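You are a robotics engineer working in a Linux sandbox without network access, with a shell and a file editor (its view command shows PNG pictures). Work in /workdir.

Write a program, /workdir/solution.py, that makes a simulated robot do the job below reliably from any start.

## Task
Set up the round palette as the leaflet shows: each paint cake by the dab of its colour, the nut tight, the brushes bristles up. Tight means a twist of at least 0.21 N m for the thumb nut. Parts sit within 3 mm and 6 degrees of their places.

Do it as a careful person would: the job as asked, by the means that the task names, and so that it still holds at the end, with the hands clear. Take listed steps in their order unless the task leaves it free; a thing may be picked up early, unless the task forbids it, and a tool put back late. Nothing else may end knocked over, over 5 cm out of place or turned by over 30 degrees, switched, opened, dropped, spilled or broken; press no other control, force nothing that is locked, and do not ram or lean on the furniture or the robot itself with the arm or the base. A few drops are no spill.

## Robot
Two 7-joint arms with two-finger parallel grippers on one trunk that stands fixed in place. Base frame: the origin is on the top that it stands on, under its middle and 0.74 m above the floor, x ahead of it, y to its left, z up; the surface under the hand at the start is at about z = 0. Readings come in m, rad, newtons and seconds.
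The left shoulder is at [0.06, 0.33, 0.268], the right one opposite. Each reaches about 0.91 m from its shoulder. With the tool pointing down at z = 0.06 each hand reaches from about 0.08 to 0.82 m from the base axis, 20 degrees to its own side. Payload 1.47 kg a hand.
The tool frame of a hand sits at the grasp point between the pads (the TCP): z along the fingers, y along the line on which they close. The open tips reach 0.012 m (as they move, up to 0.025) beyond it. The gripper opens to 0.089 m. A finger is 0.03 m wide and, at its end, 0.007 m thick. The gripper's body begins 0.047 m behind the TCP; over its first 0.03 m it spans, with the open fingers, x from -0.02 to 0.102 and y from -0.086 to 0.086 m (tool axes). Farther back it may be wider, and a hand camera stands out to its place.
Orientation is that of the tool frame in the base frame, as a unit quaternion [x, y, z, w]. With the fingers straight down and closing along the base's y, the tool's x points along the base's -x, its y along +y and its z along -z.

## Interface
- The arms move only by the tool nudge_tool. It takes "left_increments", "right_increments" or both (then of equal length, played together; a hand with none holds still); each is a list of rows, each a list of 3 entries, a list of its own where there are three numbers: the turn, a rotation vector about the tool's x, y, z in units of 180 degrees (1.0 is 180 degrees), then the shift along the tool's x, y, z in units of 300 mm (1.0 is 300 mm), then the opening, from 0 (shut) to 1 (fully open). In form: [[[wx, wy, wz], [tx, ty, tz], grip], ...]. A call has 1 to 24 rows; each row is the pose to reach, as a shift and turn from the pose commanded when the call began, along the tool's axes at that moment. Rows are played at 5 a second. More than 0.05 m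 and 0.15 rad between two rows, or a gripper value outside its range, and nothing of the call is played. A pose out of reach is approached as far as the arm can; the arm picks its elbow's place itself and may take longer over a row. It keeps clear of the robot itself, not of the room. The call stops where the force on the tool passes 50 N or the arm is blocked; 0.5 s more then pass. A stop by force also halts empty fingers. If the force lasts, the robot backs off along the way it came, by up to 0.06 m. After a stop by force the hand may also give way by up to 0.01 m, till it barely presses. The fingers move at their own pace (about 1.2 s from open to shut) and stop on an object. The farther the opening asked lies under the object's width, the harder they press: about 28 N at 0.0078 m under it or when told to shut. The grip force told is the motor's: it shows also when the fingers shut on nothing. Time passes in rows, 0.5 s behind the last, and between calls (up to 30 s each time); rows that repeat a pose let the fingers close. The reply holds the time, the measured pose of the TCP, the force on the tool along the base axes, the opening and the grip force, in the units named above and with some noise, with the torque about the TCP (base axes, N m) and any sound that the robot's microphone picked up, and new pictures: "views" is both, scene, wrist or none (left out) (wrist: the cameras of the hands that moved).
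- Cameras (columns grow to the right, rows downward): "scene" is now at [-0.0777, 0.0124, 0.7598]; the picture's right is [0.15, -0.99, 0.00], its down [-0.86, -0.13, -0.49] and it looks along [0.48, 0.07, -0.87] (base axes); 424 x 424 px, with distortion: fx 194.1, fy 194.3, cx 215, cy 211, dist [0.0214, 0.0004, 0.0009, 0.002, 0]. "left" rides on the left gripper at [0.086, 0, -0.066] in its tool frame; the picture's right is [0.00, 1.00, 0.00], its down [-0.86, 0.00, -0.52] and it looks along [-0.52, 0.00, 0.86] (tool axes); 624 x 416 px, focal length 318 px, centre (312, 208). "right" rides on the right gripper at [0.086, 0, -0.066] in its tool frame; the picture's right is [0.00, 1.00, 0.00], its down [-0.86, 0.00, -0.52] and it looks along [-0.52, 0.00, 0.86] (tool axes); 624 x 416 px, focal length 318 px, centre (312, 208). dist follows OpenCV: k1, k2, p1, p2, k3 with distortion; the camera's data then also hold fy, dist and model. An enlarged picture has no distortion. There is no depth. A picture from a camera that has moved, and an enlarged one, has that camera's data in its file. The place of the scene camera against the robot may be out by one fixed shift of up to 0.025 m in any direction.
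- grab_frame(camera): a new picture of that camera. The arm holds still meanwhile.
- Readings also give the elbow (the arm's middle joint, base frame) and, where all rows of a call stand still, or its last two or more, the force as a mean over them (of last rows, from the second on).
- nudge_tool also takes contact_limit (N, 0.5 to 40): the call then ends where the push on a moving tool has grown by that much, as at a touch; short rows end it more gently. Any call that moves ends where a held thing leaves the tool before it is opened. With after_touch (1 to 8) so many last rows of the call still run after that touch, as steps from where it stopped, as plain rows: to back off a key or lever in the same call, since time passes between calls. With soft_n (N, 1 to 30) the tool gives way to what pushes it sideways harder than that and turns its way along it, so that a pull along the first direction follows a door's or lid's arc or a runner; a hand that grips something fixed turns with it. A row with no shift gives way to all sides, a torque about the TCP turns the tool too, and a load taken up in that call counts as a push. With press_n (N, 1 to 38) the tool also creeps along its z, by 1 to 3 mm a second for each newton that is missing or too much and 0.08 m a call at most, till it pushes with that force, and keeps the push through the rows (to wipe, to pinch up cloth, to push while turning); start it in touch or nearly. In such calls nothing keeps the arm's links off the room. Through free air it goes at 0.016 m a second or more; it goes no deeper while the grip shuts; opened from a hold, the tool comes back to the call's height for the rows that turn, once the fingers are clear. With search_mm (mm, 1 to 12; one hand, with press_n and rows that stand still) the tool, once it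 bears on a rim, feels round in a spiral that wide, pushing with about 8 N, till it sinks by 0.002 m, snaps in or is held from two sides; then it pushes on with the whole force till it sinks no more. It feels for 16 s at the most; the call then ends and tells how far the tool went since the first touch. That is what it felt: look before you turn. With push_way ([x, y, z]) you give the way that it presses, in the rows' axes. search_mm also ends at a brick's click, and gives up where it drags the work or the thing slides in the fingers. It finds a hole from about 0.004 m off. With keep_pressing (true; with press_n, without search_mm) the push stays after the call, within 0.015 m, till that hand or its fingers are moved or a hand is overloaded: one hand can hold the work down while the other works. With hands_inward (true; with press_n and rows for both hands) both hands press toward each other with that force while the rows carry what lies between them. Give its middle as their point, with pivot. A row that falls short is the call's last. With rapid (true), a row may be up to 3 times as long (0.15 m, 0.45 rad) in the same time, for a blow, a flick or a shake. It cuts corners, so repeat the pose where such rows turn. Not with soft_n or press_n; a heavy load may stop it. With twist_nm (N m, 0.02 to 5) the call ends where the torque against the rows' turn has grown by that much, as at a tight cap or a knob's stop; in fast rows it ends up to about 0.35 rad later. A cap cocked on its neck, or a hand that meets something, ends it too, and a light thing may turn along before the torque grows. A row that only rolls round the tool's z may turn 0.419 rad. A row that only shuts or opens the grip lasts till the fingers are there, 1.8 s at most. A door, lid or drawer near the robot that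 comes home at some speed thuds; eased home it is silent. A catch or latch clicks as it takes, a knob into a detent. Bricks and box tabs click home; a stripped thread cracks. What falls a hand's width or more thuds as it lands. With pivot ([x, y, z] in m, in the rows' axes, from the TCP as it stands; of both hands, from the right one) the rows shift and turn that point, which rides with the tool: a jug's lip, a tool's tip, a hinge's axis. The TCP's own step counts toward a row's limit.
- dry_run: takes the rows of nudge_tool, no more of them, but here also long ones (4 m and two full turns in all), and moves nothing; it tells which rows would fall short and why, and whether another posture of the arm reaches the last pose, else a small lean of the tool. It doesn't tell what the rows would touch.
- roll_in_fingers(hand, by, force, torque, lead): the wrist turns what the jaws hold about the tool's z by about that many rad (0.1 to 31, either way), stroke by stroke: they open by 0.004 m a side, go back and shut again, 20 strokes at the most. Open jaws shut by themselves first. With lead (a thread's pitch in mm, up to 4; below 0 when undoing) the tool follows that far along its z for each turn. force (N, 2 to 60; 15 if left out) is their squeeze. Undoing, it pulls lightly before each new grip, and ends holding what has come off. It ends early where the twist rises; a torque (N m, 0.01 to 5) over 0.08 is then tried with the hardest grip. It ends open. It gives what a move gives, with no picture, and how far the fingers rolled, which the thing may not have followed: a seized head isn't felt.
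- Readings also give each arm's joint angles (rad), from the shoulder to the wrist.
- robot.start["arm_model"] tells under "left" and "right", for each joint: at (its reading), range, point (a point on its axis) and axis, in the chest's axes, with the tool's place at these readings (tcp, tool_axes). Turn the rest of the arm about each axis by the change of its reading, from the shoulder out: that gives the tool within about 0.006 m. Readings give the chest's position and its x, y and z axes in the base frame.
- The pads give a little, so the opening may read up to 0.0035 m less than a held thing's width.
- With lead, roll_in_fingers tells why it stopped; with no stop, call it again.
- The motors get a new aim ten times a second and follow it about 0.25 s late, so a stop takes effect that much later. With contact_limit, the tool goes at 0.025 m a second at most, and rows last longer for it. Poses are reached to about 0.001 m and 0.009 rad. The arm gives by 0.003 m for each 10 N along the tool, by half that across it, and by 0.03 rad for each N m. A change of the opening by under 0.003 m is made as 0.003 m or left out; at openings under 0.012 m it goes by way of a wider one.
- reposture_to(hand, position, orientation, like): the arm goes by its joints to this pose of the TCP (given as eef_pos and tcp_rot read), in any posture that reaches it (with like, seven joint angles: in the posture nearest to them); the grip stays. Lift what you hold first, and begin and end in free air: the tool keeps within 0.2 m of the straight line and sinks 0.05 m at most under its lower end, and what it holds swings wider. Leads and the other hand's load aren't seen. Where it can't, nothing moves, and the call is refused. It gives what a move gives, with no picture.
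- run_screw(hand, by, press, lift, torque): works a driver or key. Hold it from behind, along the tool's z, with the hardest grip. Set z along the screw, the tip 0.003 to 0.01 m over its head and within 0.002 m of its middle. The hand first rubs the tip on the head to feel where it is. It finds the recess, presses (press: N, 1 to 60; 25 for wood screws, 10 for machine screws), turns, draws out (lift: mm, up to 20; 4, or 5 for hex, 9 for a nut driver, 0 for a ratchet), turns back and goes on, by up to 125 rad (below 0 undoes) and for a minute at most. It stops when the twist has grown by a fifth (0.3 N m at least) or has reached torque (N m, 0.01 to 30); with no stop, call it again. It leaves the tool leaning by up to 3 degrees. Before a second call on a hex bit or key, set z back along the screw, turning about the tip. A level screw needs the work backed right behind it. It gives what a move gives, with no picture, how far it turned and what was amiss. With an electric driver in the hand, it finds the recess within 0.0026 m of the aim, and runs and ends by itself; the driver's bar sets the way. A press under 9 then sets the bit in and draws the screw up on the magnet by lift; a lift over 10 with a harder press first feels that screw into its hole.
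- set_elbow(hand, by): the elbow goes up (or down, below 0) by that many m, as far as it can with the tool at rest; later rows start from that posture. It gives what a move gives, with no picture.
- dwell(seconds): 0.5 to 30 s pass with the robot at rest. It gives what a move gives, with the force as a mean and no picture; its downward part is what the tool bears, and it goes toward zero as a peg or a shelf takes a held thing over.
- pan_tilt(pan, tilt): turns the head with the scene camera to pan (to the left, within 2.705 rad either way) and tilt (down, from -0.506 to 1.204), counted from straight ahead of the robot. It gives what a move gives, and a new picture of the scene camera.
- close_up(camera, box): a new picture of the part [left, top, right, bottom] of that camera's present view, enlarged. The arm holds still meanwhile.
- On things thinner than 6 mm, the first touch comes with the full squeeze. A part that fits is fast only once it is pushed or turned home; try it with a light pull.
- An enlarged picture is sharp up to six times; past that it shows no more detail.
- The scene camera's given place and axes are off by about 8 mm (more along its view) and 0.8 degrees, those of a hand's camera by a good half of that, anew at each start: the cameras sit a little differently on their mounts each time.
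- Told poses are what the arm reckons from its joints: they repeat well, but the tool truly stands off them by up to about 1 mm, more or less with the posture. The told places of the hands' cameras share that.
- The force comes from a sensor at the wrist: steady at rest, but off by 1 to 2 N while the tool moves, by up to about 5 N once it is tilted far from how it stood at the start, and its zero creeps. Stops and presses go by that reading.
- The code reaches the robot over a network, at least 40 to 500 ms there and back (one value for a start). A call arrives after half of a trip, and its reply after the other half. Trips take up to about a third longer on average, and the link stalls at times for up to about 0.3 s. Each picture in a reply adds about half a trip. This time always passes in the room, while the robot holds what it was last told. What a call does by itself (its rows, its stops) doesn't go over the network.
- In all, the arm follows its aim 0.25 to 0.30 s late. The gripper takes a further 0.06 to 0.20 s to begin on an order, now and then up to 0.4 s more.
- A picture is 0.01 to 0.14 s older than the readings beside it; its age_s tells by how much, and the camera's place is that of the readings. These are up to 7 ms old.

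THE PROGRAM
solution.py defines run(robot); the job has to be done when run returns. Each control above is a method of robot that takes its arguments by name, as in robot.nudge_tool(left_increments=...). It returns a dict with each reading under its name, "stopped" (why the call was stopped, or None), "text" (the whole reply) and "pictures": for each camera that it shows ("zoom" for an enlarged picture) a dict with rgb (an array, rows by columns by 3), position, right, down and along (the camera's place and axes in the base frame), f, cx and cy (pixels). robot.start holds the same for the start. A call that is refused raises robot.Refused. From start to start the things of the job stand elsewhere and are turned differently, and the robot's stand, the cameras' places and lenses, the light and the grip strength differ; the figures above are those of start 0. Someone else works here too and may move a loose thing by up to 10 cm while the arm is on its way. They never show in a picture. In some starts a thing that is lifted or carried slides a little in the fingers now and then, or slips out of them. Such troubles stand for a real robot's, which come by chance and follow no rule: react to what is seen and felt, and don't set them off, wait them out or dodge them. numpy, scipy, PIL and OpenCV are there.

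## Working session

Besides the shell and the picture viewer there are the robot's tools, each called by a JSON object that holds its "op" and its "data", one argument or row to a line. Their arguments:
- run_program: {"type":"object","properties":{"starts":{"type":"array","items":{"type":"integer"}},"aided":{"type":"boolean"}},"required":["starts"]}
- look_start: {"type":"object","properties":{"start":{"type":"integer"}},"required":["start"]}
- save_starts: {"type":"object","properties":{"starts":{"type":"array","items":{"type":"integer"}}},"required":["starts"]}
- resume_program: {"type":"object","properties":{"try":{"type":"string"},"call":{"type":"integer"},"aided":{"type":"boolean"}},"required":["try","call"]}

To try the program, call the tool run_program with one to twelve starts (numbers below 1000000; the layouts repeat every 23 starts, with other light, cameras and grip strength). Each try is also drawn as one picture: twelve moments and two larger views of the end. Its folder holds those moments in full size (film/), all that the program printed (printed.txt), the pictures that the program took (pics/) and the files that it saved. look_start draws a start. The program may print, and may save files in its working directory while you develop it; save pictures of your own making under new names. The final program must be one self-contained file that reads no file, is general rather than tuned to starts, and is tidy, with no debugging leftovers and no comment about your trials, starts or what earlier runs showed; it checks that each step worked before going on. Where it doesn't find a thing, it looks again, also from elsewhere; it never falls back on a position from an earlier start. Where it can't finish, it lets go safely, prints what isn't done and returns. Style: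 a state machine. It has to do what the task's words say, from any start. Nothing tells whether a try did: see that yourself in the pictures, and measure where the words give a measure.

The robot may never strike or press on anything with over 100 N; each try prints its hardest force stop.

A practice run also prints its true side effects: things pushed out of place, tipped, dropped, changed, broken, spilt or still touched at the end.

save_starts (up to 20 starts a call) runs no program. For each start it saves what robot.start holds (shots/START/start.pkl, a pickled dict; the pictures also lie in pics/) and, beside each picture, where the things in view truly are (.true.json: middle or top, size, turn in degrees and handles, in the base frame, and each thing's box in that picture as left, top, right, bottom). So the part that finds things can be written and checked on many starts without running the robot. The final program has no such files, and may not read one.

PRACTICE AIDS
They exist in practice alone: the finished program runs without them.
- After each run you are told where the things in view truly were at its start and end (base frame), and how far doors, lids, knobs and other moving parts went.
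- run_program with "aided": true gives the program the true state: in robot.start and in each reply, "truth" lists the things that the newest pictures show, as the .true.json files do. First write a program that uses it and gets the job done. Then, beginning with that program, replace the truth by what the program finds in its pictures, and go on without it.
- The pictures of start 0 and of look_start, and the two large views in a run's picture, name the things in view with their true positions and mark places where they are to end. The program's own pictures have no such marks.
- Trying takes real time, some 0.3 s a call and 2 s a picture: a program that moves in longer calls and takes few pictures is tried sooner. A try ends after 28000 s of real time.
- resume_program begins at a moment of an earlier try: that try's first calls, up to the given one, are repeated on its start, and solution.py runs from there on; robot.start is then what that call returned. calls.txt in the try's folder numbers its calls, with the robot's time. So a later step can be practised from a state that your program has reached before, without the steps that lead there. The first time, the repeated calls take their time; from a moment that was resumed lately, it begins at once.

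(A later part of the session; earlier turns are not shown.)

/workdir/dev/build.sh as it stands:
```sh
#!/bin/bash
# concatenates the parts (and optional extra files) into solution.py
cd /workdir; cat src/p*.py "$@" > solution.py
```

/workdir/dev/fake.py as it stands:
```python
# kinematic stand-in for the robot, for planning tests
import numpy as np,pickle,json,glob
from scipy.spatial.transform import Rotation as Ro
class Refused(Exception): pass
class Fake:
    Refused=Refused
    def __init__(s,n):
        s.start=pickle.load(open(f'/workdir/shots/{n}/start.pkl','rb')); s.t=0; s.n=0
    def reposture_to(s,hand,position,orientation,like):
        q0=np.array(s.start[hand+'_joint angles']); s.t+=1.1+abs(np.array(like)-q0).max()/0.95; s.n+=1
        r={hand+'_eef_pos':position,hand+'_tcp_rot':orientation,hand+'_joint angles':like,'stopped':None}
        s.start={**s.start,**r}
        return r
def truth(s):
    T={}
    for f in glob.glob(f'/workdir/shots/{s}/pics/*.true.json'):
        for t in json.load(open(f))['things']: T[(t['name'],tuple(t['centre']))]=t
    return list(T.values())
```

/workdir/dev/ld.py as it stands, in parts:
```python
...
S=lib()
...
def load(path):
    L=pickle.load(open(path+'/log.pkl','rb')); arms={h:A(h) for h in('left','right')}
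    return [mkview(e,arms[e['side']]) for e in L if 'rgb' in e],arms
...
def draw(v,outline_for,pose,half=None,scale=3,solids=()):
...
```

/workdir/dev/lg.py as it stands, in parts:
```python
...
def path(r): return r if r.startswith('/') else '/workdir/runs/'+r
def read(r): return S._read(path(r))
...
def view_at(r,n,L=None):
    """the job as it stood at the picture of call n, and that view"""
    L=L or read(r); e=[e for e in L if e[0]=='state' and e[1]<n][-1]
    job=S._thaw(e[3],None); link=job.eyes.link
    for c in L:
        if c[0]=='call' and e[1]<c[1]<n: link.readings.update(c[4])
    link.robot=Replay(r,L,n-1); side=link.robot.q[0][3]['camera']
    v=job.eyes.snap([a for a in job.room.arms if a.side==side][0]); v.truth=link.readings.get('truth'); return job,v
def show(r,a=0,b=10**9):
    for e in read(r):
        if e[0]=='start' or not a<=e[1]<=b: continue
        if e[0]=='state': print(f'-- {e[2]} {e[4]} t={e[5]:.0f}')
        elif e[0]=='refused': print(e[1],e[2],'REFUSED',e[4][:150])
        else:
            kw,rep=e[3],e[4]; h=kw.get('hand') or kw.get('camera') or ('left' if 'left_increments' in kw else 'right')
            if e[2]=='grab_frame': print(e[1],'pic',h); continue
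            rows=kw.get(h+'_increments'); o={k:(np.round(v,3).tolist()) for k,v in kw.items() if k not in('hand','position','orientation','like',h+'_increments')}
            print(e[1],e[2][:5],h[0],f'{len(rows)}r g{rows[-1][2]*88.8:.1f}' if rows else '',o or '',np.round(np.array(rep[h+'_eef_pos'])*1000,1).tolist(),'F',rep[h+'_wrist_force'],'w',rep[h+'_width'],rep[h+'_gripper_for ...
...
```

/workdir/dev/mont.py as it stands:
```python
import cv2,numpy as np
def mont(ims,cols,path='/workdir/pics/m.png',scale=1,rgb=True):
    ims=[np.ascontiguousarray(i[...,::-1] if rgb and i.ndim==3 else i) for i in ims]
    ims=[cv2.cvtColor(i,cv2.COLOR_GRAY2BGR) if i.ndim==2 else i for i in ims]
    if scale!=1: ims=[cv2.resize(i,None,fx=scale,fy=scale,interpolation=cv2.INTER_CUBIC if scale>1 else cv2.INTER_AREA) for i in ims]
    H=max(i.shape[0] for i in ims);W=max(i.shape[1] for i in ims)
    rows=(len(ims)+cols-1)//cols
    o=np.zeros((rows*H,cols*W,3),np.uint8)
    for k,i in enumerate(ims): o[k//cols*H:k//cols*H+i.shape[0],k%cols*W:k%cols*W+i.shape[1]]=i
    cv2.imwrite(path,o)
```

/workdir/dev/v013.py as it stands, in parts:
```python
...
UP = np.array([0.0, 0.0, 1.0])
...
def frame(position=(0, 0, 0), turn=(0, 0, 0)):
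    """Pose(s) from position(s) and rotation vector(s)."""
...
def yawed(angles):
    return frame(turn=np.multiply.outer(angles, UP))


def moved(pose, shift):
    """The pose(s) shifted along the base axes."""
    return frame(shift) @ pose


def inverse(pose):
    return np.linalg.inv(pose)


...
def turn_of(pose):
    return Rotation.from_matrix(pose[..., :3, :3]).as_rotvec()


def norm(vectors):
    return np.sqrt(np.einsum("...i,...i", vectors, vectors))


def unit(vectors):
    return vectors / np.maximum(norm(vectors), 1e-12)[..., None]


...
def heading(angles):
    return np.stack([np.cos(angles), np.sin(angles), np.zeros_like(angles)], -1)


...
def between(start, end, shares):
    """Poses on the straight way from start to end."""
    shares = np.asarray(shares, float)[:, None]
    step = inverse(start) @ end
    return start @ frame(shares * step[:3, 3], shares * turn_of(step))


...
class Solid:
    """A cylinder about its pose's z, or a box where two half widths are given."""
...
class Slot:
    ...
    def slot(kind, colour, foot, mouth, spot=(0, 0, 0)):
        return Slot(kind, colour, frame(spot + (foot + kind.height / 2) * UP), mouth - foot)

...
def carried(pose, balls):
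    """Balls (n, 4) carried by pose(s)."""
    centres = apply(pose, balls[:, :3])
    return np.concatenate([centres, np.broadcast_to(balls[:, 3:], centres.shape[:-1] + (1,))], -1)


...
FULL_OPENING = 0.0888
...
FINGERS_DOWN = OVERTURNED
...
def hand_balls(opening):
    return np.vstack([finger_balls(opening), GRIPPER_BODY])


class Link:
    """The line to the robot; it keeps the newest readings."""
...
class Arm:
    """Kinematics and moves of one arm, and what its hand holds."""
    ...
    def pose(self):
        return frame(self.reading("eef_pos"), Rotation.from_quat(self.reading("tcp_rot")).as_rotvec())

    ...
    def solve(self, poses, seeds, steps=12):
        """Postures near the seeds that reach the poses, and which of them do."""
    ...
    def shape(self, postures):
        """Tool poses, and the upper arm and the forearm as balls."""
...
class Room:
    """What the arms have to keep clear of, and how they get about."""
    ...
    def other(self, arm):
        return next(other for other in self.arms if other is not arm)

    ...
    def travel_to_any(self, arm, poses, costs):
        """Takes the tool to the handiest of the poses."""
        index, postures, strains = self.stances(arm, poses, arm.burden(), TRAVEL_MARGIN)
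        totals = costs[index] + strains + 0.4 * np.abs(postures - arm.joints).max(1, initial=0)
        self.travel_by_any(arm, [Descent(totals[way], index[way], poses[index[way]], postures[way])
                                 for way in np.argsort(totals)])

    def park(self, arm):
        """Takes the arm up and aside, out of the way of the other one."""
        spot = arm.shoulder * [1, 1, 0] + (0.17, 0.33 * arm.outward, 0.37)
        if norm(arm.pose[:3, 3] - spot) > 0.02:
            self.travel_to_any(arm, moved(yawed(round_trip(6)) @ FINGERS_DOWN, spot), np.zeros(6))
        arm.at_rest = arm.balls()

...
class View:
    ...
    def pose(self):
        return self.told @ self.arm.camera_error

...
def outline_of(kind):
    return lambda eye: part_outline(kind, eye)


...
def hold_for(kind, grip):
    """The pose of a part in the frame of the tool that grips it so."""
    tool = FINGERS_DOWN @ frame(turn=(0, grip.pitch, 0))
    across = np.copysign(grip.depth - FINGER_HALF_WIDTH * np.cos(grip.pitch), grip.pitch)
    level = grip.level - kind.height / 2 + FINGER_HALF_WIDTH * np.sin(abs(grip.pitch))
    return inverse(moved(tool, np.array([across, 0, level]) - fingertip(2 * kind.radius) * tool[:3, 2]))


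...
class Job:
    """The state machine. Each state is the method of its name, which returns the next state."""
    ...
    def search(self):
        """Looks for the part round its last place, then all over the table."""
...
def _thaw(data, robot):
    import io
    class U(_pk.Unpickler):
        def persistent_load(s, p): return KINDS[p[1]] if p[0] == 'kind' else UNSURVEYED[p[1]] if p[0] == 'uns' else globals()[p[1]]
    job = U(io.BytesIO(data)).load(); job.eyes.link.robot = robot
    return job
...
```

```bash
cd /workdir; cat > dev/probe.py <<'E'


def run(robot):
    import time, pickle, re
    link=Link(robot); arms=[Arm(link,s) for s in('left','right')]; room=Room(arms); L,R=arms
    room.fixtures=[Solid(frame((1.05,0,0)),(0.5,1.5),1.5),Solid(frame((0,0,0)),(2,2),0.08)]
    room.park(L); room.park(R)
    out=[]
    def dry(arm,poses,op):
        steps=inverse(arm.aim)@poses
        rows=[[(turn_of(s)/np.pi).tolist(),(s[:3,3]/0.3).tolist(),op/FULL_OPENING] for s in steps]
        try: r=robot.dry_run(**{arm.side+'_increments':rows})
        except robot.Refused as e: return 'REF '+str(e)
        return r.get(arm.side+' hand would fall short','ok')
    dy=[t for t in robot.start['truth'] if 'dish' in t['name']][0]['centre'][1]
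    mode={33:'other',84:'own',176:'mast'}.get(round(dy*1000),'other2')
    arm,axis,az={'other':(R,(0.06,0.33,0),-0.6),'other2':(L,(0.06,-0.33,0),0.2),'own':(L,(0.06,0.33,0),-0.4),'mast':(R,(0,0,0),-0.2)}[mode]
    axis=np.array(axis,float); d=heading(np.array(az))
    ori=[(0,y) for y in np.arange(0,360,22.5)]+[(p,y) for p in(0.3,0.6,0.9) for y in(180,150,120,90,210,240)]+[(p,y) for p in(-0.3,-0.6) for y in(0,30,60,90,-45)]
    if mode=='other2': ori=[(0,y) for y in(0,45,90,135,180)]+[(0.6,180),(0.9,180),(-0.3,0),(1.2,180),(1.5,180),(-1.0,0)]
    for p,y in ori:
        T=yawed(az+np.radians(y))@FINGERS_DOWN@frame(turn=(0,p,0))
        try: room.travel_to_any(arm,moved(T,axis+d*0.3+0.2*UP)[None],np.zeros(1))
        except Setback as e: print(p,y,e); continue
        for z in ((0.032,0.09,0.15) if mode!='other2' else (0.02,0.032,0.06,0.1,0.14,0.2,0.26)):
          for op in ((0.052,) if mode!='other2' or z!=0.032 else (0.0,0.052,0.088)):
            a,b=moved(T,axis+d*0.3+z*UP),moved(T,axis+d*0.03+z*UP)
            out.append(dict(mode=mode,side=arm.side,p=p,y=y,z=z,op=op,a=a,b=b,q=arm.joints,oq=room.other(arm).joints,text=dry(arm,np.stack([a,b]),op)))
    pickle.dump(out,open('probe.pkl','wb')); print(mode,len(out))
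E
bash dev/build.sh dev/probe.py
```

```text
(no output)
```

{"op": "run_program", "data": {
  "starts": [0,1,3,2],
  "aided": true
}}

```text
start 0: the program ran to its end; ended at 107 s after 162 calls; force stops 0; side effects: none; picture: runs/015_start0/film.png
truly, at the start (base frame, m): palette dish middle [0.388, 0.033, 0.05], turned -98.0 degrees; yellow paint cake middle [0.39, 0.241, 0.01], turned 20.0 degrees; orange paint cake middle [0.125, 0.108, 0.01], turned -143.0 degrees; red paint cake middle [0.234, -0.248, 0.01], turned 59.0 degrees; pink paint cake middle [0.324, -0.257, 0.01], turned -90.0 degrees; purple paint cake middle [0.489, -0.209, 0.01], turned -101.0 degrees; blue paint cake middle [0.288, -0.182, 0.01], turned -101.0 degrees; teal paint cake middle [0.375, 0.304, 0.01], turned 174.0 degrees; green paint cake middle [0.189, -0.081, 0.01], turned -164.0 degrees; beige paint cake middle [0.201, 0.273, 0.01], turned -155.0 degrees; brown paint cake middle [0.283, 0.315, 0.01], turned -99.0 degrees; grey paint cake middle [0.36, -0.165, 0.01], turned -113.0 degrees; black paint cake middle [0.196, 0.174, 0.01], turned -94.0 degrees; brush plate middle [0.571, 0.357, 0.007], turned -165.0 degrees; brush plate middle [0.489, 0.334, 0.007], turned -82.0 degrees; spacer sleeve middle [0.418, -0.185, 0.025], turned 86.0 degrees
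truly, at the end (base frame, m): palette dish middle [0.388, 0.033, 0.05], turned -98.0 degrees; yellow paint cake middle [0.39, 0.241, 0.01], turned 20.0 degrees; orange paint cake middle [0.125, 0.108, 0.01], turned -143.0 degrees; red paint cake middle [0.234, -0.248, 0.01], turned 59.0 degrees; pink paint cake middle [0.324, -0.257, 0.01], turned -90.0 degrees; purple paint cake middle [0.489, -0.209, 0.01], turned -101.0 degrees; blue paint cake middle [0.288, -0.182, 0.01], turned -101.0 degrees; teal paint cake middle [0.375, 0.304, 0.01], turned 174.0 degrees; green paint cake middle [0.189, -0.081, 0.01], turned -164.0 degrees; beige paint cake middle [0.201, 0.273, 0.01], turned -155.0 degrees; brown paint cake middle [0.283, 0.315, 0.01], turned -99.0 degrees; grey paint cake middle [0.36, -0.165, 0.01], turned -113.0 degrees; black paint cake middle [0.196, 0.174, 0.01], turned -94.0 degrees; brush plate middle [0.571, 0.357, 0.007], turned -165.0 degrees; brush plate middle [0.489, 0.334, 0.007], turned -82.0 degrees; spacer sleeve middle [0.418, -0.185, 0.025], turned 86.0 degrees
0 0.0 the right arm cannot get to where it is wanted
0 22.5 the right arm cannot get to where it is wanted
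0 45.0 the right arm cannot get to where it is wanted
0.9 210 the right arm cannot get to where it is wanted
0.9 240 the right arm cannot get to where it is wanted
other 117

start 1: the program ran to its end; ended at 128 s after 169 calls; force stops 0; side effects: none; picture: runs/015_start1/film.png
truly, at the start (base frame, m): palette dish middle [0.32, 0.084, 0.05], turned -82.0 degrees; yellow paint cake middle [0.396, 0.284, 0.01], turned -80.0 degrees; orange paint cake middle [0.109, 0.161, 0.01], turned -78.0 degrees; red paint cake middle [0.227, -0.204, 0.01], turned -59.0 degrees; pink paint cake middle [0.296, -0.209, 0.01], turned -108.0 degrees; purple paint cake middle [0.362, -0.218, 0.01], turned -45.0 degrees; blue paint cake middle [0.317, -0.139, 0.01], turned -65.0 degrees; teal paint cake middle [0.363, 0.363, 0.01], turned -104.0 degrees; green paint cake middle [0.083, -0.154, 0.01], turned 169.0 degrees; beige paint cake middle [0.164, 0.363, 0.01], turned 57.0 degrees; brown paint cake middle [0.177, 0.288, 0.01], turned 70.0 degrees; grey paint cake middle [0.395, -0.133, 0.01], turned -57.0 degrees; black paint cake middle [0.306, 0.299, 0.01], turned -94.0 degrees; brush plate middle [0.519, 0.087, 0.007], turned 91.0 degrees; brush plate middle [0.485, 0.336, 0.007], turned -22.0 degrees; spacer sleeve middle [0.233, -0.143, 0.025], turned 143.0 degrees
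truly, at the end (base frame, m): palette dish middle [0.32, 0.084, 0.05], turned -82.0 degrees; yellow paint cake middle [0.396, 0.284, 0.01], turned -80.0 degrees; orange paint cake middle [0.109, 0.161, 0.01], turned -78.0 degrees; red paint cake middle [0.227, -0.204, 0.01], turned -59.0 degrees; pink paint cake middle [0.296, -0.209, 0.01], turned -108.0 degrees; purple paint cake middle [0.362, -0.218, 0.01], turned -45.0 degrees; blue paint cake middle [0.317, -0.139, 0.01], turned -65.0 degrees; teal paint cake middle [0.363, 0.363, 0.01], turned -104.0 degrees; green paint cake middle [0.083, -0.154, 0.01], turned 169.0 degrees; beige paint cake middle [0.164, 0.363, 0.01], turned 57.0 degrees; brown paint cake middle [0.177, 0.288, 0.01], turned 70.0 degrees; grey paint cake middle [0.395, -0.133, 0.01], turned -57.0 degrees; black paint cake middle [0.306, 0.299, 0.01], turned -94.0 degrees; brush plate middle [0.519, 0.087, 0.007], turned 91.0 degrees; brush plate middle [0.485, 0.336, 0.007], turned -22.0 degrees; spacer sleeve middle [0.233, -0.143, 0.025], turned 143.0 degrees
0.9 180 the left arm cannot get to where it is wanted
0.9 210 the left arm cannot get to where it is wanted
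0.9 240 the left arm cannot get to where it is wanted
own 123

start 3: the program ran to its end; ended at 100 s after 173 calls; force stops 0; side effects: none; picture: runs/015_start3/film.png
truly, at the start (base frame, m): palette dish middle [0.344, 0.176, 0.05], turned -89.0 degrees; yellow paint cake middle [0.453, 0.354, 0.01], turned -73.0 degrees; orange paint cake middle [0.162, 0.358, 0.01], turned -113.0 degrees; red paint cake middle [0.135, -0.155, 0.01], turned 81.0 degrees; pink paint cake middle [0.145, 0.024, 0.01], turned -45.0 degrees; purple paint cake middle [0.375, -0.087, 0.01], turned -107.0 degrees; blue paint cake middle [0.309, -0.006, 0.01], turned -78.0 degrees; teal paint cake middle [0.382, 0.353, 0.01], turned 180.0 degrees; green paint cake middle [0.191, -0.068, 0.01], turned 19.0 degrees; beige paint cake middle [0.092, 0.424, 0.01], turned -137.0 degrees; brown paint cake middle [0.268, 0.434, 0.01], turned -86.0 degrees; grey paint cake middle [0.369, -0.002, 0.01], turned -101.0 degrees; black paint cake middle [0.262, 0.371, 0.01], turned -116.0 degrees; brush plate middle [0.359, 0.428, 0.007], turned -135.0 degrees; brush plate middle [0.497, 0.505, 0.007], turned 139.0 degrees; spacer sleeve middle [0.457, -0.076, 0.025], turned -62.0 degrees
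truly, at the end (base frame, m): palette dish middle [0.344, 0.176, 0.05], turned -89.0 degrees; yellow paint cake middle [0.453, 0.354, 0.01], turned -73.0 degrees; orange paint cake middle [0.162, 0.358, 0.01], turned -113.0 degrees; red paint cake middle [0.135, -0.155, 0.01], turned 81.0 degrees; pink paint cake middle [0.145, 0.024, 0.01], turned -45.0 degrees; purple paint cake middle [0.375, -0.087, 0.01], turned -107.0 degrees; blue paint cake middle [0.309, -0.006, 0.01], turned -78.0 degrees; teal paint cake middle [0.382, 0.353, 0.01], turned 180.0 degrees; green paint cake middle [0.191, -0.068, 0.01], turned 19.0 degrees; beige paint cake middle [0.092, 0.424, 0.01], turned -137.0 degrees; brown paint cake middle [0.268, 0.434, 0.01], turned -86.0 degrees; grey paint cake middle [0.369, -0.002, 0.01], turned -101.0 degrees; black paint cake middle [0.262, 0.371, 0.01], turned -116.0 degrees; brush plate middle [0.359, 0.428, 0.007], turned -135.0 degrees; brush plate middle [0.497, 0.505, 0.007], turned 139.0 degrees; spacer sleeve middle [0.457, -0.076, 0.025], turned -62.0 degrees
0.9 180 the right arm cannot get to where it is wanted
0.9 210 the right arm cannot get to where it is wanted
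mast 126

start 2: the program ran to its end; ended at 5 s after 2 calls; force stops 0; side effects: none; picture: runs/015_start2/film.png
truly, at the start (base frame, m): palette dish middle [0.35, 0.08, 0.05], turned -90.0 degrees; yellow paint cake middle [0.379, 0.273, 0.01], turned -160.0 degrees; orange paint cake middle [0.138, 0.101, 0.01], turned 179.0 degrees; red paint cake middle [0.083, -0.14, 0.01], turned -20.0 degrees; pink paint cake middle [0.32, -0.206, 0.01], turned 149.0 degrees; purple paint cake middle [0.468, -0.115, 0.01], turned 98.0 degrees; blue paint cake middle [0.252, -0.108, 0.01], turned 164.0 degrees; teal paint cake middle [0.459, 0.357, 0.01], turned -109.0 degrees; green paint cake middle [0.171, -0.124, 0.01], turned 85.0 degrees; beige paint cake middle [0.198, 0.259, 0.01], turned -154.0 degrees; brown paint cake middle [0.35, 0.36, 0.01], turned -142.0 degrees; grey paint cake middle [0.317, -0.132, 0.01], turned -64.0 degrees; black paint cake middle [0.278, 0.285, 0.01], turned 167.0 degrees; brush plate middle [0.453, 0.273, 0.007], turned 16.0 degrees; brush plate middle [0.611, 0.432, 0.007], turned 152.0 degrees; spacer sleeve middle [0.097, 0.013, 0.025], turned -177.0 degrees
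truly, at the end (base frame, m): palette dish middle [0.35, 0.08, 0.05], turned -90.0 degrees; yellow paint cake middle [0.379, 0.273, 0.01], turned -160.0 degrees; orange paint cake middle [0.138, 0.101, 0.01], turned 179.0 degrees; red paint cake middle [0.083, -0.14, 0.01], turned -20.0 degrees; pink paint cake middle [0.32, -0.206, 0.01], turned 149.0 degrees; purple paint cake middle [0.468, -0.115, 0.01], turned 98.0 degrees; blue paint cake middle [0.252, -0.108, 0.01], turned 164.0 degrees; teal paint cake middle [0.459, 0.357, 0.01], turned -109.0 degrees; green paint cake middle [0.171, -0.124, 0.01], turned 85.0 degrees; beige paint cake middle [0.198, 0.259, 0.01], turned -154.0 degrees; brown paint cake middle [0.35, 0.36, 0.01], turned -142.0 degrees; grey paint cake middle [0.317, -0.132, 0.01], turned -64.0 degrees; black paint cake middle [0.278, 0.285, 0.01], turned 167.0 degrees; brush plate middle [0.453, 0.273, 0.007], turned 16.0 degrees; brush plate middle [0.611, 0.432, 0.007], turned 152.0 degrees; spacer sleeve middle [0.097, 0.013, 0.025], turned -177.0 degrees
0 0 the left arm cannot get to where it is wanted
0 45 the left arm cannot get to where it is wanted
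0 90 the left arm cannot get to where it is wanted
0 135 the left arm cannot get to where it is wanted
0 180 the left arm cannot get to where it is wanted
0.6 180 the left arm cannot get to where it is wanted
0.9 180 the left arm cannot get to where it is wanted
-0.3 0 the left arm cannot get to where it is wanted
1.2 180 the left arm cannot get to where it is wanted
1.5 180 the left arm cannot get to where it is wanted
-1.0 0 the left arm cannot get to where it is wanted
other2 0
```

```bash
cd /workdir; cat > /tmp/t6.py <<'E'
import sys; sys.path[:0]=['/workdir/dev']
from ld import *
import re,itertools
for n in(0,1,3):
    P=pickle.load(open(f'runs/015_start{n}/probe.pkl','rb')); print(P[0]['mode'])
    for k,g in itertools.groupby(P,key=lambda e:(e['p'],e['y'])):
        s=f'{k[0]:4} {k[1]:6}'
        for e in g:
            m=re.search(r'\(row (\d): (.*?); short by ([\d.]+) m and ([\d.]+) rad',e['text'])
            if not m: s+='   '+e['text'][:20]; continue
            why={"the arm would meet the robot's body":'B','the arm would meet the other arm':'O','the arm would meet itself':'S'}.get(m[2],m[2][:12])
            s+=f"   {'!' if m[1]=='1' else ''}{float(m[3])*1000+30:.0f}{why}"+(f'({m[4]})' if float(m[4])>0.01 else '')
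        print(s)
E
python3 /tmp/t6.py
```

```text
other
   0   67.5   161O   158O   165O
   0   90.0   164O   171O   169O
   0  112.5   159O   173O   186O
   0  135.0   161O   171O   172O
   0  157.5   171B   165O   172O
   0  180.0   178B   172B   220O
   0  202.5   161O   158O   225O
   0  225.0   159O   158O   197O
   0  247.5   159O   158O   165O
   0  270.0   164O   157O   171O
   0  292.5   157O   158O   186O
   0  315.0   161O   158O   169O
   0  337.5   161O   158O   164O
 0.3    180   148B   140O   199O
 0.3    150   140B   133O   157O
 0.3    120   130O   148O   168O
 0.3     90   161O   180O   180O
 0.3    210   131B   126O   202O
 0.3    240   135B   135B   175O
 0.6    180   112B   131O   164O
 0.6    150   113B   110O   138O
 0.6    120   131B   133B   145O
 0.6     90   154B   140O   175O
 0.6    210   117B   137O   162O
 0.6    240   135B   137O   159O
 0.9    180   90B   102O   128O
 0.9    150   107B   106O   130O
 0.9    120   133B   130B   127O
 0.9     90   144B   140B   155O
-0.3      0   107O   107O   148O
-0.3     30   114B   119B   142O
-0.3     60   135B   135B   148O
-0.3     90   165B   157B   145O
-0.3    -45   119O   131O   151O
-0.6      0   89B   90B   120O
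-0.6     30   117B   120B   110O
-0.6     60   135B   135B   124B
-0.6     90   166the arm is s   175the arm is s   210the arm is s
-0.6    -45   120B   123B   128O
own
   0    0.0   174joint 4 at i   148joint 2, 4 a   126B
   0   22.5   174joint 4 at i   148joint 2, 4 a   120B
   0   45.0   174joint 4 at i   148joint 2, 4 a   122B
   0   67.5   187B   151joint 4 at i   142B
   0   90.0   186B   158B   151B
   0  112.5   187B   148joint 2, 4 a   138B
   0  135.0   206B   160joint 4, 7 a   123B
   0  157.5   206joint 4 at i   186B   162B
   0  180.0   207B   186B   165B
   0  202.5   266B   240B   199B
   0  225.0   174joint 4 at i   148joint 2, 4 a   131B
   0  247.5   174joint 4 at i   151joint 4 at i   142B
   0  270.0   174joint 4 at i   158B   152B
   0  292.5   174joint 4 at i   148joint 2, 4 a   140B
   0  315.0   174joint 4 at i   148joint 2, 4 a   120B
   0  337.5   174joint 4 at i   148joint 2, 4 a   126B
 0.3    180   150B   148B   155B
 0.3    150   141B   128B   141B
 0.3    120   133B   136B   123B
 0.3     90   165B   154B   151B
 0.3    210   133joint 4, 7 a   134B   143B
 0.3    240   135B   137B   126B
 0.6    180   114B   110B   122B
 0.6    150   114B   113B   117B
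 0.6    120   136B   136B   123B
 0.6     90   158B   144B   147B
 0.6    210   117B   120B   107B
 0.6    240   137B   137B   126B
 0.9    150   113B   126B   152B
 0.9    120   135B   133B   169B
 0.9     90   148B   143B   138B
-0.3      0   102B   97B   96B
-0.3     30   116B   119B   106B
-0.3     60   137B   137B   126B
-0.3     90   176B   169B   151B
-0.3    -45   123joint 4 at i   126B   112B
-0.6      0   89B   91B   78B
-0.6     30   117B   120B   107B
-0.6     60   137B   137B   126B
-0.6     90   165B   152B   147B
-0.6    -45   126B   127B   113B
mast
   0    0.0   71B   57B   41B
   0   22.5   72B   58B   43B
   0   45.0   95B   69B   ok
   0   67.5   110B   88B   62B
   0   90.0   117B   92B   76B
   0  112.5   109B   88B   62B
   0  135.0   95B   69B   43B
   0  157.5   112B   43B   ok
   0  180.0   124B   109B   93B
   0  202.5   86B   75B   68B
   0  225.0   95B   69B   38B
   0  247.5   109B   88B   62B
   0  270.0   117B   93B   76B
   0  292.5   !83joint 2, 7 a   88B   62B
   0  315.0   95B   69B   38B
   0  337.5   72B   55B   38B
 0.3    180   86B   72B   57B
 0.3    150   82B   52B   ok
 0.3    120   106B   86B   60B
 0.3     90   114B   92B   75B
 0.3    210   82B   54B   40B
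 0.3    240   106B   86B   58B
 0.6    180   53B   37B   ok
 0.6    150   85B   54B   ok
 0.6    120   107B   86B   60B
 0.6     90   113B   92B   68B
 0.6    210   85B   55B   ok
 0.6    240   107B   86B   58B
 0.9    150   85B   48B   ok
 0.9    120   107B   83B   161B
 0.9     90   136joint 5, 7 a   111B   68B
 0.9    240   107B   83B   55B
-0.3      0   48B   ok   ok
-0.3     30   82B   54B   ok
-0.3     60   106B   86B   58B
-0.3     90   114B   92B   68B
-0.3    -45   96B   74B   43B
-0.6      0   50B   ok   ok
-0.6     30   85B   55B   ok
-0.6     60   107B   86B   58B
-0.6     90   113B   92B   67B
-0.6    -45   99B   75B   44B
```

```bash
cd /workdir; cat > /tmp/t7.py <<'E'
import sys; sys.path[:0]=['/workdir/dev']
from ld import *
import re,itertools
def data():
    D=[]
    for n in(0,1,3):
        job=S.Job(fake.Fake(n))
        for e in pickle.load(open(f'runs/015_start{n}/probe.pkl','rb')):
            m=re.search(r'\(row 2: (.*?); short by ([\d.]+) m and ([\d.]+) rad',e['text'])
            if not m or 'meet' not in m[1]: continue
            arm=job.room.arms[e['side']=='right']; o=job.room.other(arm)
            T=S.moved(e['b'],S.unit(e['a'][:3,3]-e['b'][:3,3])*float(m[2]))
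            q=e['q'][None]
            for P in list(S.between(S.moved(e['a'],(0.2-e['z'])*S.UP),e['a'],[.5,1]))+list(S.between(e['a'],T,[.3,.6,1])): q,ok=arm.solve(P[None],q)
            D.append(dict(e,T=T,why='B' if 'body' in m[1] else 'O',qq=q[0],arm=arm,o=o,ok=ok[0]))
    return D
if __name__=='__main__':
  for (mode,p,y),g in itertools.groupby(data(),key=lambda e:(e['mode'],e['p'],e['y'])):
    s=f'{mode:5} {p:4} {y:6}'
    for e in g:
        arm,o=e['arm'],e['o']; _,up,low=o.shape(e['oq'][None])
        body={'other':np.vstack([o.column,up[0]]),'own':arm.column,'mast':S.MAST}[mode]
        s+=f" | {e['z']*1000:3.0f}{e['why']}"
        for op in(0.0888,):
            h=np.vstack([S.carried(e['T'],S.hand_balls(op)),arm.shape(e['qq'][None])[2][0]])
            d=np.linalg.norm(h[:,None,:3]-body[None,:,:3],axis=2)-h[:,None,3]-body[None,:,3]
            i,j=np.unravel_index(d.argmin(),d.shape); nf=34
            s+=f" {d.min()*1000:3.0f} {'f%d'%(i%17) if i<nf else 'b%d'%(i-nf):>3}:{j:<2}"
    print(s)
E
python3 /tmp/t7.py
```

```text
other    0   67.5 |  32O  32  b9:5  |  90O  22  b7:5  | 150O  23 f16:5 
other    0   90.0 |  32O  27 f16:2  |  90O  31 f16:4  | 150O   9 f16:5 
other    0  112.5 |  32O  30  b9:5  |  90O  37  b7:5  | 150O  25 f16:5 
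other    0  135.0 |  32O  32  b9:5  |  90O  35  b7:5  | 150O  33 f16:5 
other    0  157.5 |  32B  23 b12:2  |  90O  12 b12:4  | 150O  11 b12:5 
other    0  180.0 |  32B  16 b12:2  |  90B   4 b12:4  | 150O  25 b12:5 
other    0  202.5 |  32O  14 b12:2  |  90O   6 b12:4  | 150O  35 b12:5 
other    0  225.0 |  32O  30  b9:5  |  90O  22  b7:5  | 150O  37 b12:5 
other    0  247.5 |  32O  30  b9:5  |  90O  22  b7:5  | 150O  23 f16:5 
other    0  270.0 |  32O  27 f16:2  |  90O  17 f16:4  | 150O  10 f16:5 
other    0  292.5 |  32O  28  b9:5  |  90O  22  b7:5  | 150O  25 f16:5 
other    0  315.0 |  32O  32  b9:5  |  90O  22  b7:5  | 150O  30 f16:5 
other    0  337.5 |  32O  32  b9:5  |  90O  22  b7:5  | 150O  20 b11:5 
other  0.3    180 |  32B  11 b12:3  |  90O  -2 b12:4  | 150O  25 b12:5 
other  0.3    150 |  32B  18 b12:3  |  90O   7 b12:4  | 150O  11 b12:5 
other  0.3    120 |  32O  20  f8:0  |  90O  38  b7:5  | 150O  32 f16:5 
other  0.3     90 |  32O  26 f16:2  |  90O  42 f16:4  | 150O  16 f16:5 
other  0.3    210 |  32B  10 b12:3  |  90O   0 b12:4  | 150O  35 b12:5 
other  0.3    240 |  32B  25  f8:0  |  90B  32 b12:5  | 150O  38 b12:5 
other  0.6    180 |  32B   9 b12:3  |  90O  15 b12:5  | 150O  23 b12:5 
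other  0.6    150 |  32B  16 b12:3  |  90O  10 b12:4  | 150O   8 b12:5 
other  0.6    120 |  32B  23  f8:0  |  90B  31  f8:2  | 150O  31 b12:5 
other  0.6     90 |  32B  26 f16:2  |  90O  15 f16:3  | 150O  22 f16:5 
other  0.6    210 |  32B  20 b12:3  |  90O  20 b12:5  | 150O  23 b12:5 
other  0.6    240 |  32B  26  f8:0  |  90O  29 b12:5  | 150O  32 b12:5 
other  0.9    180 |  32B  24 b12:4  |  90O  17 b12:5  | 150O  24 b12:5 
other  0.9    150 |  32B  21  f8:0  |  90O  20 b12:5  | 150O  25 b12:5 
other  0.9    120 |  32B  27  f6:0  |  90B  28  f8:2  | 150O  20 b12:5 
other  0.9     90 |  32B  28 f15:1  |  90B  25 f15:3  | 150O  27 f16:5 
other -0.3      0 |  32O  20 b10:3  |  90O  12 b11:5  | 150O  25 b10:5 
other -0.3     30 |  32B  23  f0:0  |  90B  21 b11:5  | 150O  20 b10:5 
other -0.3     60 |  32B  25  f0:0  |  90B  34  f0:2  | 150O  31 b10:5 
other -0.3     90 |  32B  30 f16:2  |  90B  21 f16:4  | 150O   7 f16:5 
other -0.3    -45 |  32O  17  f0:0  |  90O  30  b7:5  | 150O  36 b10:5 
other -0.6      0 |  32B  28  f0:0  |  90B  28 b11:5  | 150O  28 b10:5 
other -0.6     30 |  32B  26  f0:0  |  90B  36  f0:2  | 150O  18 b10:5 
other -0.6     60 |  32B  26  f0:0  |  90B  33  f0:2  | 150B  23  f0:3 
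other -0.6    -45 |  32B  19  f0:0  |  90B  28  f0:2  | 150O  30 b10:5 
own      0    0.0 | 150B  20 b10:4 
own      0   22.5 | 150B  20 b10:4 
own      0   45.0 | 150B  22 f15:4 
own      0   67.5 |  32B  59 b20:4  | 150B  18 f16:4 
own      0   90.0 |  32B  49 f16:2  |  90B  18 f16:4  | 150B  16 f16:4 
own      0  112.5 |  32B  59 b20:4  | 150B  15 f16:4 
own      0  135.0 |  32B  62 b20:4  | 150B  20 b12:4 
own      0  157.5 |  90B  31 b12:4  | 150B  16 b12:4 
own      0  180.0 |  32B  44 b12:2  |  90B  18 b12:4  | 150B   6 b12:4 
own      0  202.5 |  32B 113 b12:2  |  90B  83 b12:4  | 150B  48 b12:4 
own      0  225.0 | 150B  25 b12:4 
own      0  247.5 | 150B  18 f16:4 
own      0  270.0 |  90B  18 f16:4  | 150B  16 f16:4 
own      0  292.5 | 150B  16 f16:4 
own      0  315.0 | 150B  21 f15:4 
own      0  337.5 | 150B  25 b10:4 
own    0.3    180 |  32B  13 b12:3  |  90B   6 b12:4  | 150B  34 b12:4 
own    0.3    150 |  32B  19 b12:3  |  90B   2 b12:4  | 150B  35 b12:4 
own    0.3    120 |  32B  23  f8:0  |  90B  35  f8:2  | 150B  21 f14:4 
own    0.3     90 |  32B  30 f16:2  |  90B  18 f16:4  | 150B  17 f16:4 
own    0.3    210 |  90B   8 b12:4  | 150B  36 b12:4 
own    0.3    240 |  32B  25  f8:0  |  90B  36  f8:2  | 150B  23 f14:4 
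own    0.6    180 |  32B  11 b12:3  |  90B   4 b12:4  | 150B  44 b12:4 
own    0.6    150 |  32B  17 b12:3  |  90B  13 b12:4  | 150B  34  f8:3 
own    0.6    120 |  32B  27  f8:0  |  90B  34  f8:2  | 150B  22  f8:3 
own    0.6     90 |  32B  30 f16:2  |  90B  19 f16:3  | 150B  18 f16:4 
own    0.6    210 |  32B  20 b12:3  |  90B  19 b12:4  | 150B  25  f8:3 
own    0.6    240 |  32B  28  f8:0  |  90B  35  f8:2  | 150B  25  f8:3 
own    0.9    150 |  32B  26  f8:0  |  90B  42  f8:2  | 150B  67  f8:4 
own    0.9    120 |  32B  29  f6:0  |  90B  31  f8:2  | 150B  67  f8:4 
own    0.9     90 |  32B  32 f16:2  |  90B  27 f16:3  | 150B  17 f15:4 
own   -0.3      0 |  32B  16 b10:3  |  90B   5 b10:4  | 150B  25 b10:4 
own   -0.3     30 |  32B  25  f0:0  |  90B  30 b10:4  | 150B  24  f0:3 
own   -0.3     60 |  32B  27  f0:0  |  90B  36  f0:2  | 150B  23 f14:4 
own   -0.3     90 |  32B  41 f16:2  |  90B  32 f16:4  | 150B  17 f16:4 
own   -0.3    -45 |  90B  32  f0:2  | 150B  19  f0:3 
own   -0.6      0 |  32B  28  f0:0  |  90B  30 b10:4  | 150B  26  f0:3 
own   -0.6     30 |  32B  27  f0:0  |  90B  36  f0:2  | 150B  25  f0:3 
own   -0.6     60 |  32B  28  f0:0  |  90B  35  f0:2  | 150B  25  f0:3 
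own   -0.6     90 |  32B  36 f16:2  |  90B  26 f16:3  | 150B  18 f16:4 
own   -0.6    -45 |  32B  25  f0:0  |  90B  32  f0:2  | 150B  19  f0:3 
mast     0    0.0 |  32B -34 b10:2  |  90B -36 b10:5  | 150B -39 b11:7 
mast     0   22.5 |  32B -25 b10:2  |  90B -26 b10:5  | 150B -30 b11:7 
mast     0   45.0 |  32B  -1  b0:2  |  90B -17 f10:2 
mast     0   67.5 |  32B -15 f16:2  |  90B -23 f10:2  | 150B -21  f0:4 
mast     0   90.0 |  32B -25 f16:2  |  90B -21 f12:2  | 150B -32 f16:6 
mast     0  112.5 |  32B -11 f16:2  |  90B -20 f12:2  | 150B -22  f8:4 
mast     0  135.0 |  32B  -0  f8:0  |  90B -12 f12:2  | 150B -18  b0:6 
mast     0  157.5 |  32B -24 b12:2  |  90B -24  b6:6 
mast     0  180.0 |  32B -41 b12:2  |  90B -31 b12:5  | 150B -40 b12:6 
mast     0  202.5 |  32B -17 b12:2  |  90B -20 b12:5  | 150B -21 b12:6 
mast     0  225.0 |  32B  -1  b3:2  |  90B -17 f12:2  | 150B -19  b5:7 
mast     0  247.5 |  32B -16 f16:2  |  90B -23 f12:2  | 150B -21  f8:4 
mast     0  270.0 |  32B -25 f16:2  |  90B -20 f10:2  | 150B -32 f16:6 
mast     0  292.5 |  90B -20 f10:2  | 150B -22  f0:4 
mast     0  315.0 |  32B  -0  f0:0  |  90B -12 f10:2  | 150B -22  b3:6 
mast     0  337.5 |  32B -28 b10:2  |  90B -27 b10:5  | 150B -28 b11:7 
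mast   0.3    180 |  32B -33 b12:4  |  90B -36 b12:5  | 150B -44 b12:7 
mast   0.3    150 |  32B -13 b12:2  |  90B -18 b12:5 
mast   0.3    120 |  32B   0  f8:0  |  90B -14  f9:2  | 150B -20  f8:4 
mast   0.3     90 |  32B -18 f16:2  |  90B -21 f12:2  | 150B -24 f16:6 
mast   0.3    210 |  32B -13 b12:4  |  90B -21 b12:5  | 150B -26 b12:7 
mast   0.3    240 |  32B   0  f8:0  |  90B -17 f12:2  | 150B -21  f8:4 
mast   0.6    180 |  32B -30 b12:4  |  90B -35 b12:6 
mast   0.6    150 |  32B   1  f8:0  |  90B -11 b12:6 
mast   0.6    120 |  32B   1  f8:0  |  90B -16  f8:2  | 150B -19  f8:4 
mast   0.6     90 |  32B  -4 f15:1  |  90B -21 f12:2  | 150B -20 f14:5 
mast   0.6    210 |  32B   1  f8:0  |  90B -12 b12:6 
mast   0.6    240 |  32B   1  f8:0  |  90B -18  f8:2  | 150B -20  f8:4 
mast   0.9    150 |  32B   3  f8:0  |  90B  -6  f8:2 
mast   0.9    120 |  32B   3  f8:0  |  90B -19  f8:2  | 150B  69  f6:2 
mast   0.9     90 |  90B  -2 f12:2  | 150B -18 f10:4 
mast   0.9    240 |  32B   3  f8:0  |  90B -22  f8:2  | 150B -18  f8:4 
mast  -0.3      0 |  32B -23 b10:2 
mast  -0.3     30 |  32B  -1  f0:0  |  90B -10  f1:2 
mast  -0.3     60 |  32B   0  f0:0  |  90B -17 f10:2  | 150B -21  f0:4 
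mast  -0.3     90 |  32B -22 f16:2  |  90B -21 f14:2  | 150B -23 f14:5 
mast  -0.3    -45 |  32B  -1  f0:0  |  90B -10  f1:2  | 150B -15  f0:4 
mast  -0.6      0 |  32B  -0 b10:2 
mast  -0.6     30 |  32B   1  f0:0  |  90B -11  f0:2 
mast  -0.6     60 |  32B   1  f0:0  |  90B -18  f0:2  | 150B -20  f0:4 
mast  -0.6     90 |  32B  -6 f16:2  |  90B -21 f10:2  | 150B -19 f14:5 
mast  -0.6    -45 |  32B   2  f0:0  |  90B -12  f0:2  | 150B -14  f0:4 
```

```bash
cd /workdir; cat > dev/ins.py <<'E'
# per insertion: estimates against the truth
import sys; sys.path[:0]=['/workdir/dev']
from lg import *
mm=lambda v:np.round(np.array(v)*1000,1).tolist()
for r in sys.argv[1:]:
    L=read(r); states=[e for e in L if e[0]=='state']; calls={e[1]:e for e in L if e[0]=='call'}
    def tr(n,name,near):
        for k in range(n,0,-1):
            if k in calls and calls[k][2]=='grab_frame':
                c=[t for t in calls[k][4].get('truth',[]) if name in t['name']]
                if c: return min(c,key=lambda t:np.linalg.norm(np.array(t['centre'])-near))
                return None
    print(r)
    for i,e in enumerate(states[:-1]):
        if e[2]!='INSERT': continue
        job=S._thaw(e[3],None); arm=job.arm; d=job.room.dish; part=job.part; nxt=S._thaw(states[i+1][3],None)
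        name={'brush':'class brush'}.get(str(part),str(part))
        td=tr(e[1],'dish',0); est=arm.pose@arm.hold; tp=tr(e[1],name,est[:3,3])
        nom=S.hold_for(part.kind,job.grip); dh=arm.hold@S.inverse(nom)
        end=(nxt.arm.pose@arm.hold); seat=d@job.slot.pose
        v=[s for s in states[i+1:] if s[2] in('CHOOSE','RECOVER')][0]; tf=tr(v[1],name,seat[:3,3])
        print(f'{e[1]:4} {str(part)[:7]:7} {arm.side[0]}{part.kind.grips.index(job.grip)} dish err',mm(d[:2,3]-td['centre'][:2]) if td else None,'part err',mm(est[:3,3]-tp['centre']) if tp else None,
          'hold',mm(arm.hold[:3,3]-nom[:3,3]),np.degrees(S.turn_of(dh)).round(1).tolist(),'| end',mm(end[:3,3]-seat[:3,3]),'stop' if calls[states[i+1][1]][4]['stopped'] else '',states[i+1][2][:5],'| true',(mm(tf['centre']-seat[:3,3]),tf['tilt']) if tf else None,v[2][:3])
E
python3 dev/ins.py 013_start0 013_start1 013_start3
```

```text
013_start0
  59 pink pa r0 dish err [0.9, 0.1] part err [2.8, -2.0, -3.0] hold [-2.0, 0.1, 3.5] [0.0, -1.9, -0.0] | end [1.3, -1.4, -1.9]  RELEA | true ([-0.8, 0.0, 0.5], 0) CHO
  92 red pai l1 dish err [0.1, 1.4] part err [3.1, 0.7, -3.2] hold [-1.9, 0.4, 3.7] [-0.5, -2.1, -0.6] | end [1.4, 0.1, -1.5]  RELEA | true ([-1.0, -1.4, 0.5], 0) CHO
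 112 orange  r0 dish err [1.1, 0.8] part err [-2.3, -1.2, -2.6] hold [-4.2, 0.3, 3.1] [0.3, -0.4, 0.0] | end [0.5, 0.6, 3.9] stop RELEA | true ([2.0, 0.6, 4.5], 15) REC
013_start1
  59 pink pa r0 dish err [0.6, -0.1] part err [-3.1, 1.5, -3.4] hold [-4.0, 0.2, 3.4] [0.2, -1.6, 0.0] | end [0.1, 0.3, 2.9] stop RELEA | true ([2.4, -0.9, 4.5], 14) CHO
  78 red pai l0 dish err [0.7, -0.0] part err [-3.1, -1.1, -3.4] hold [-3.5, -0.1, 3.4] [-0.4, 1.1, 0.0] | end [0.1, 0.1, 3.9] stop RELEA | true ([-0.8, 0.5, 0.5], 0) CHO
 107 orange  r1 dish err [0.8, 0.7] part err [-1.8, -0.8, -2.7] hold [-2.0, 0.2, 2.4] [0.2, 2.0, 0.3] | end [-0.2, -0.3, 2.8] stop RELEA | true ([-0.1, -0.8, 0.5], 0) CHO
 123 yellow  r0 dish err [1.3, 1.3] part err [-1.3, -2.6, -3.2] hold [-4.0, 0.1, 3.0] [-0.0, 0.8, 0.0] | end [0.9, 0.7, 4.1] stop RELEA | true ([-0.2, 0.6, 3.5], 14) CHO
 155 green p l1 dish err [-0.8, 0.1] part err [2.2, -0.6, -3.6] hold [-2.9, -0.2, 2.9] [-0.0, -1.2, -0.1] | end [2.0, -0.5, 0.1]  RELEA | true ([1.1, -0.2, 0.5], 0) CHO
 172 teal pa l0 dish err [-0.7, 0.1] part err [-2.3, -3.7, -4.4] hold [-4.8, -0.1, 4.1] [0.0, -2.3, -0.0] | end [0.0, -0.4, 1.6] stop RELEA | true ([0.7, -0.2, 0.5], 0) CHO
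 188 blue pa l0 dish err [0.1, 0.1] part err [-0.3, 2.6, -4.4] hold [-3.5, -0.3, 3.7] [-0.7, -1.2, 0.1] | end [0.2, 0.5, 2.9] stop RELEA | true ([0.4, -0.1, 0.5], 0) CHO
 204 purple  l0 dish err [-0.2, 0.3] part err [-3.7, 2.4, -4.0] hold [-3.5, -0.3, 3.8] [-0.7, -1.6, -0.0] | end [0.0, -0.3, 2.4] stop RELEA | true ([-0.2, 0.2, 0.5], 0) CHO
 223 black p r0 dish err [0.8, 1.6] part err [0.5, -2.7, -2.3] hold [-3.6, 0.3, 4.0] [0.5, -1.0, 0.1] | end [0.2, -0.4, 3.3] stop RELEA | true ([-0.2, 1.3, 4.5], 14) REC
013_start3
  58 pink pa r0 dish err [1.5, -0.6] part err [2.5, -1.7, -3.9] hold [-2.7, 0.2, 3.1] [-0.0, -1.9, -0.0] | end [1.3, -1.0, -1.9]  RELEA | true ([-1.2, 0.6, 0.5], 0) CHO
  77 red pai l0 dish err [1.7, -1.4] part err [-3.5, 0.4, -3.6] hold [-2.4, 0.7, 4.4] [0.0, -0.4, 0.0] | end [0.0, -0.3, 2.8] stop RELEA | true ([1.2, -0.3, 4.5], 14) CHO
```

```bash
cd /workdir; cat > /tmp/t8.py <<'E'
import sys; sys.path[:0]=['/workdir/dev']
from lg import *
ims=[]
for r,n in(('013_start1',59),('013_start1',78),('013_start0',92),('013_start1',121)):
    job,v=view_at(r,n); arm=v.arm
    nom=v.tool@S.hold_for(S.CAKE,job.grip)
    ims.append(draw(v,S.outline_of(S.CAKE),nom,half=78,scale=4))
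mont(ims,2)
E
python3 /tmp/t8.py
```

```text
[ WARN:0@0.663] global loadsave.cpp:275 findDecoder imread_('/workdir/runs/013_start1/pics/078_left.png'): can't open/read file: check file path/integrity
Traceback (most recent call last):
  File "/tmp/t8.py", line 5, in <module>
    job,v=view_at(r,n); arm=v.arm
          ~~~~~~~^^^^^
  File "/workdir/dev/lg.py", line 34, in view_at
    v=job.eyes.snap([a for a in job.room.arms if a.side==side][0]); v.truth=link.readings.get('truth'); return job,v
  File "/tmp/S.py", line 1277, in snap
    picture = self.link.call("grab_frame", camera=arm.side)["pictures"][arm.side]
              ~~~~~~~~~~~~~~^^^^^^^^^^^^^^^^^^^^^^^^^^^^^^^
  File "/tmp/S.py", line 361, in call
    reply = getattr(self.robot, control)(**arguments)
  File "/workdir/dev/lg.py", line 22, in call
    return withpics(s.r,e[1],e[4])
  File "/workdir/dev/lg.py", line 11, in withpics
    rep['pictures']={k:{**v,'rgb':cv2.imread(f'{path(r)}/pics/{n:03d}_{k}.png')[...,::-1]} for k,v in rep['pictures'].items()}
                                  ~~~~~~~~~~~~~~~~~~~~~~~~~~~~~~~~~~~~~~~~~~~~~^^^^^^^^^^
TypeError: 'NoneType' object is not subscriptable
```

View /workdir/pics/m.png

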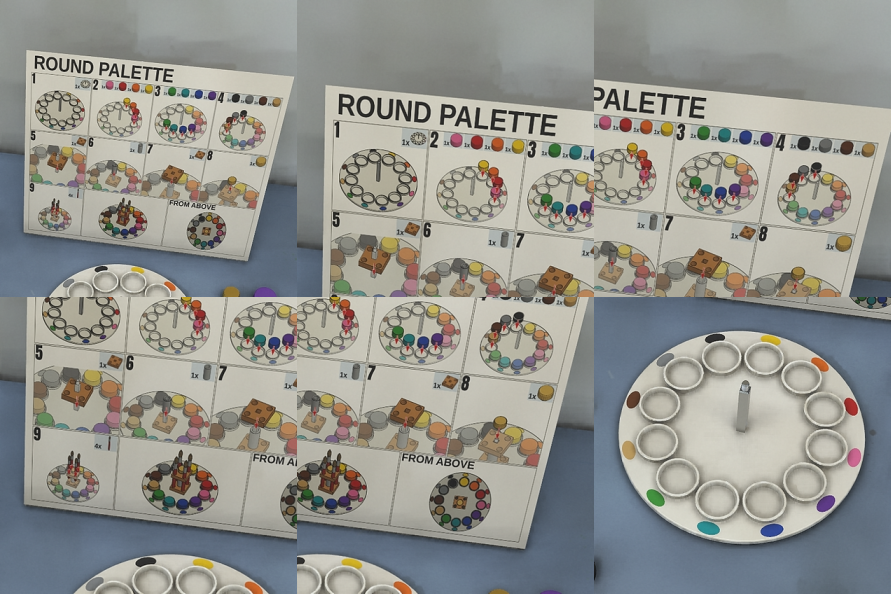

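```bash
cd /workdir; ls runs/013_start1/pics/*.png | xargs -n1 basename | tr '\n' ' ' | cut -c1-900; echo; ls runs/013_start1/pics/*.png | wc -l; python3 dev/lg.py 013_start1 | grep " pic " | cut -d' ' -f1,3 | tr '\n' ',' | cut -c1-600; python3 dev/lg.py 013_start1 | grep -c " pic "
```

```text
000_left.png 000_right.png 000_scene.png 006_right.png 008_right.png 011_right.png 013_right.png 015_right.png 018_right.png 021_left.png 024_left.png 026_left.png 029_left.png 031_left.png 033_left.png 037_left.png 040_left.png 042_left.png 045_left.png 051_right.png 054_right.png 056_right.png 059_right.png 063_right.png 072_right.png 074_right.png 080_right.png 087_left.png 095_left.png 097_left.png 103_left.png 120_right.png 128_right.png 130_right.png 136_right.png 139_right.png 146_right.png 149_right.png 154_right.png 175_left.png 182_left.png 184_left.png 189_left.png 193_left.png 200_left.png 203_left.png 208_left.png 211_left.png 218_left.png 220_left.png 225_left.png 229_left.png 235_left.png 238_left.png 243_left.png 250_right.png 256_right.png 259_right.png 264_right.png 266_right.png 268_right.png 275_left.png 277_left.png 279_left.png 281_left.png 283_left.png 286_left.png

271
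5 right,7 right,9 right,11 right,13 right,15 right,18 left,20 left,22 left,24 left,26 left,28 left,31 left,33 left,35 left,37 left,42 right,44 right,46 right,48 right,51 right,57 right,59 right,64 right,70 left,76 left,78 left,83 left,98 right,105 right,107 right,112 right,115 right,121 right,123 right,128 right,147 left,153 left,155 left,160 left,163 left,170 left,172 left,177 left,180 left,186 left,188 left,193 left,196 left,202 left,204 left,209 left,215 right,221 right,223 right,228 right,230 right,232 right,238 left,240 left,242 left,244 left,246 left,248 left,250 left,252 left,256 right,
268
```

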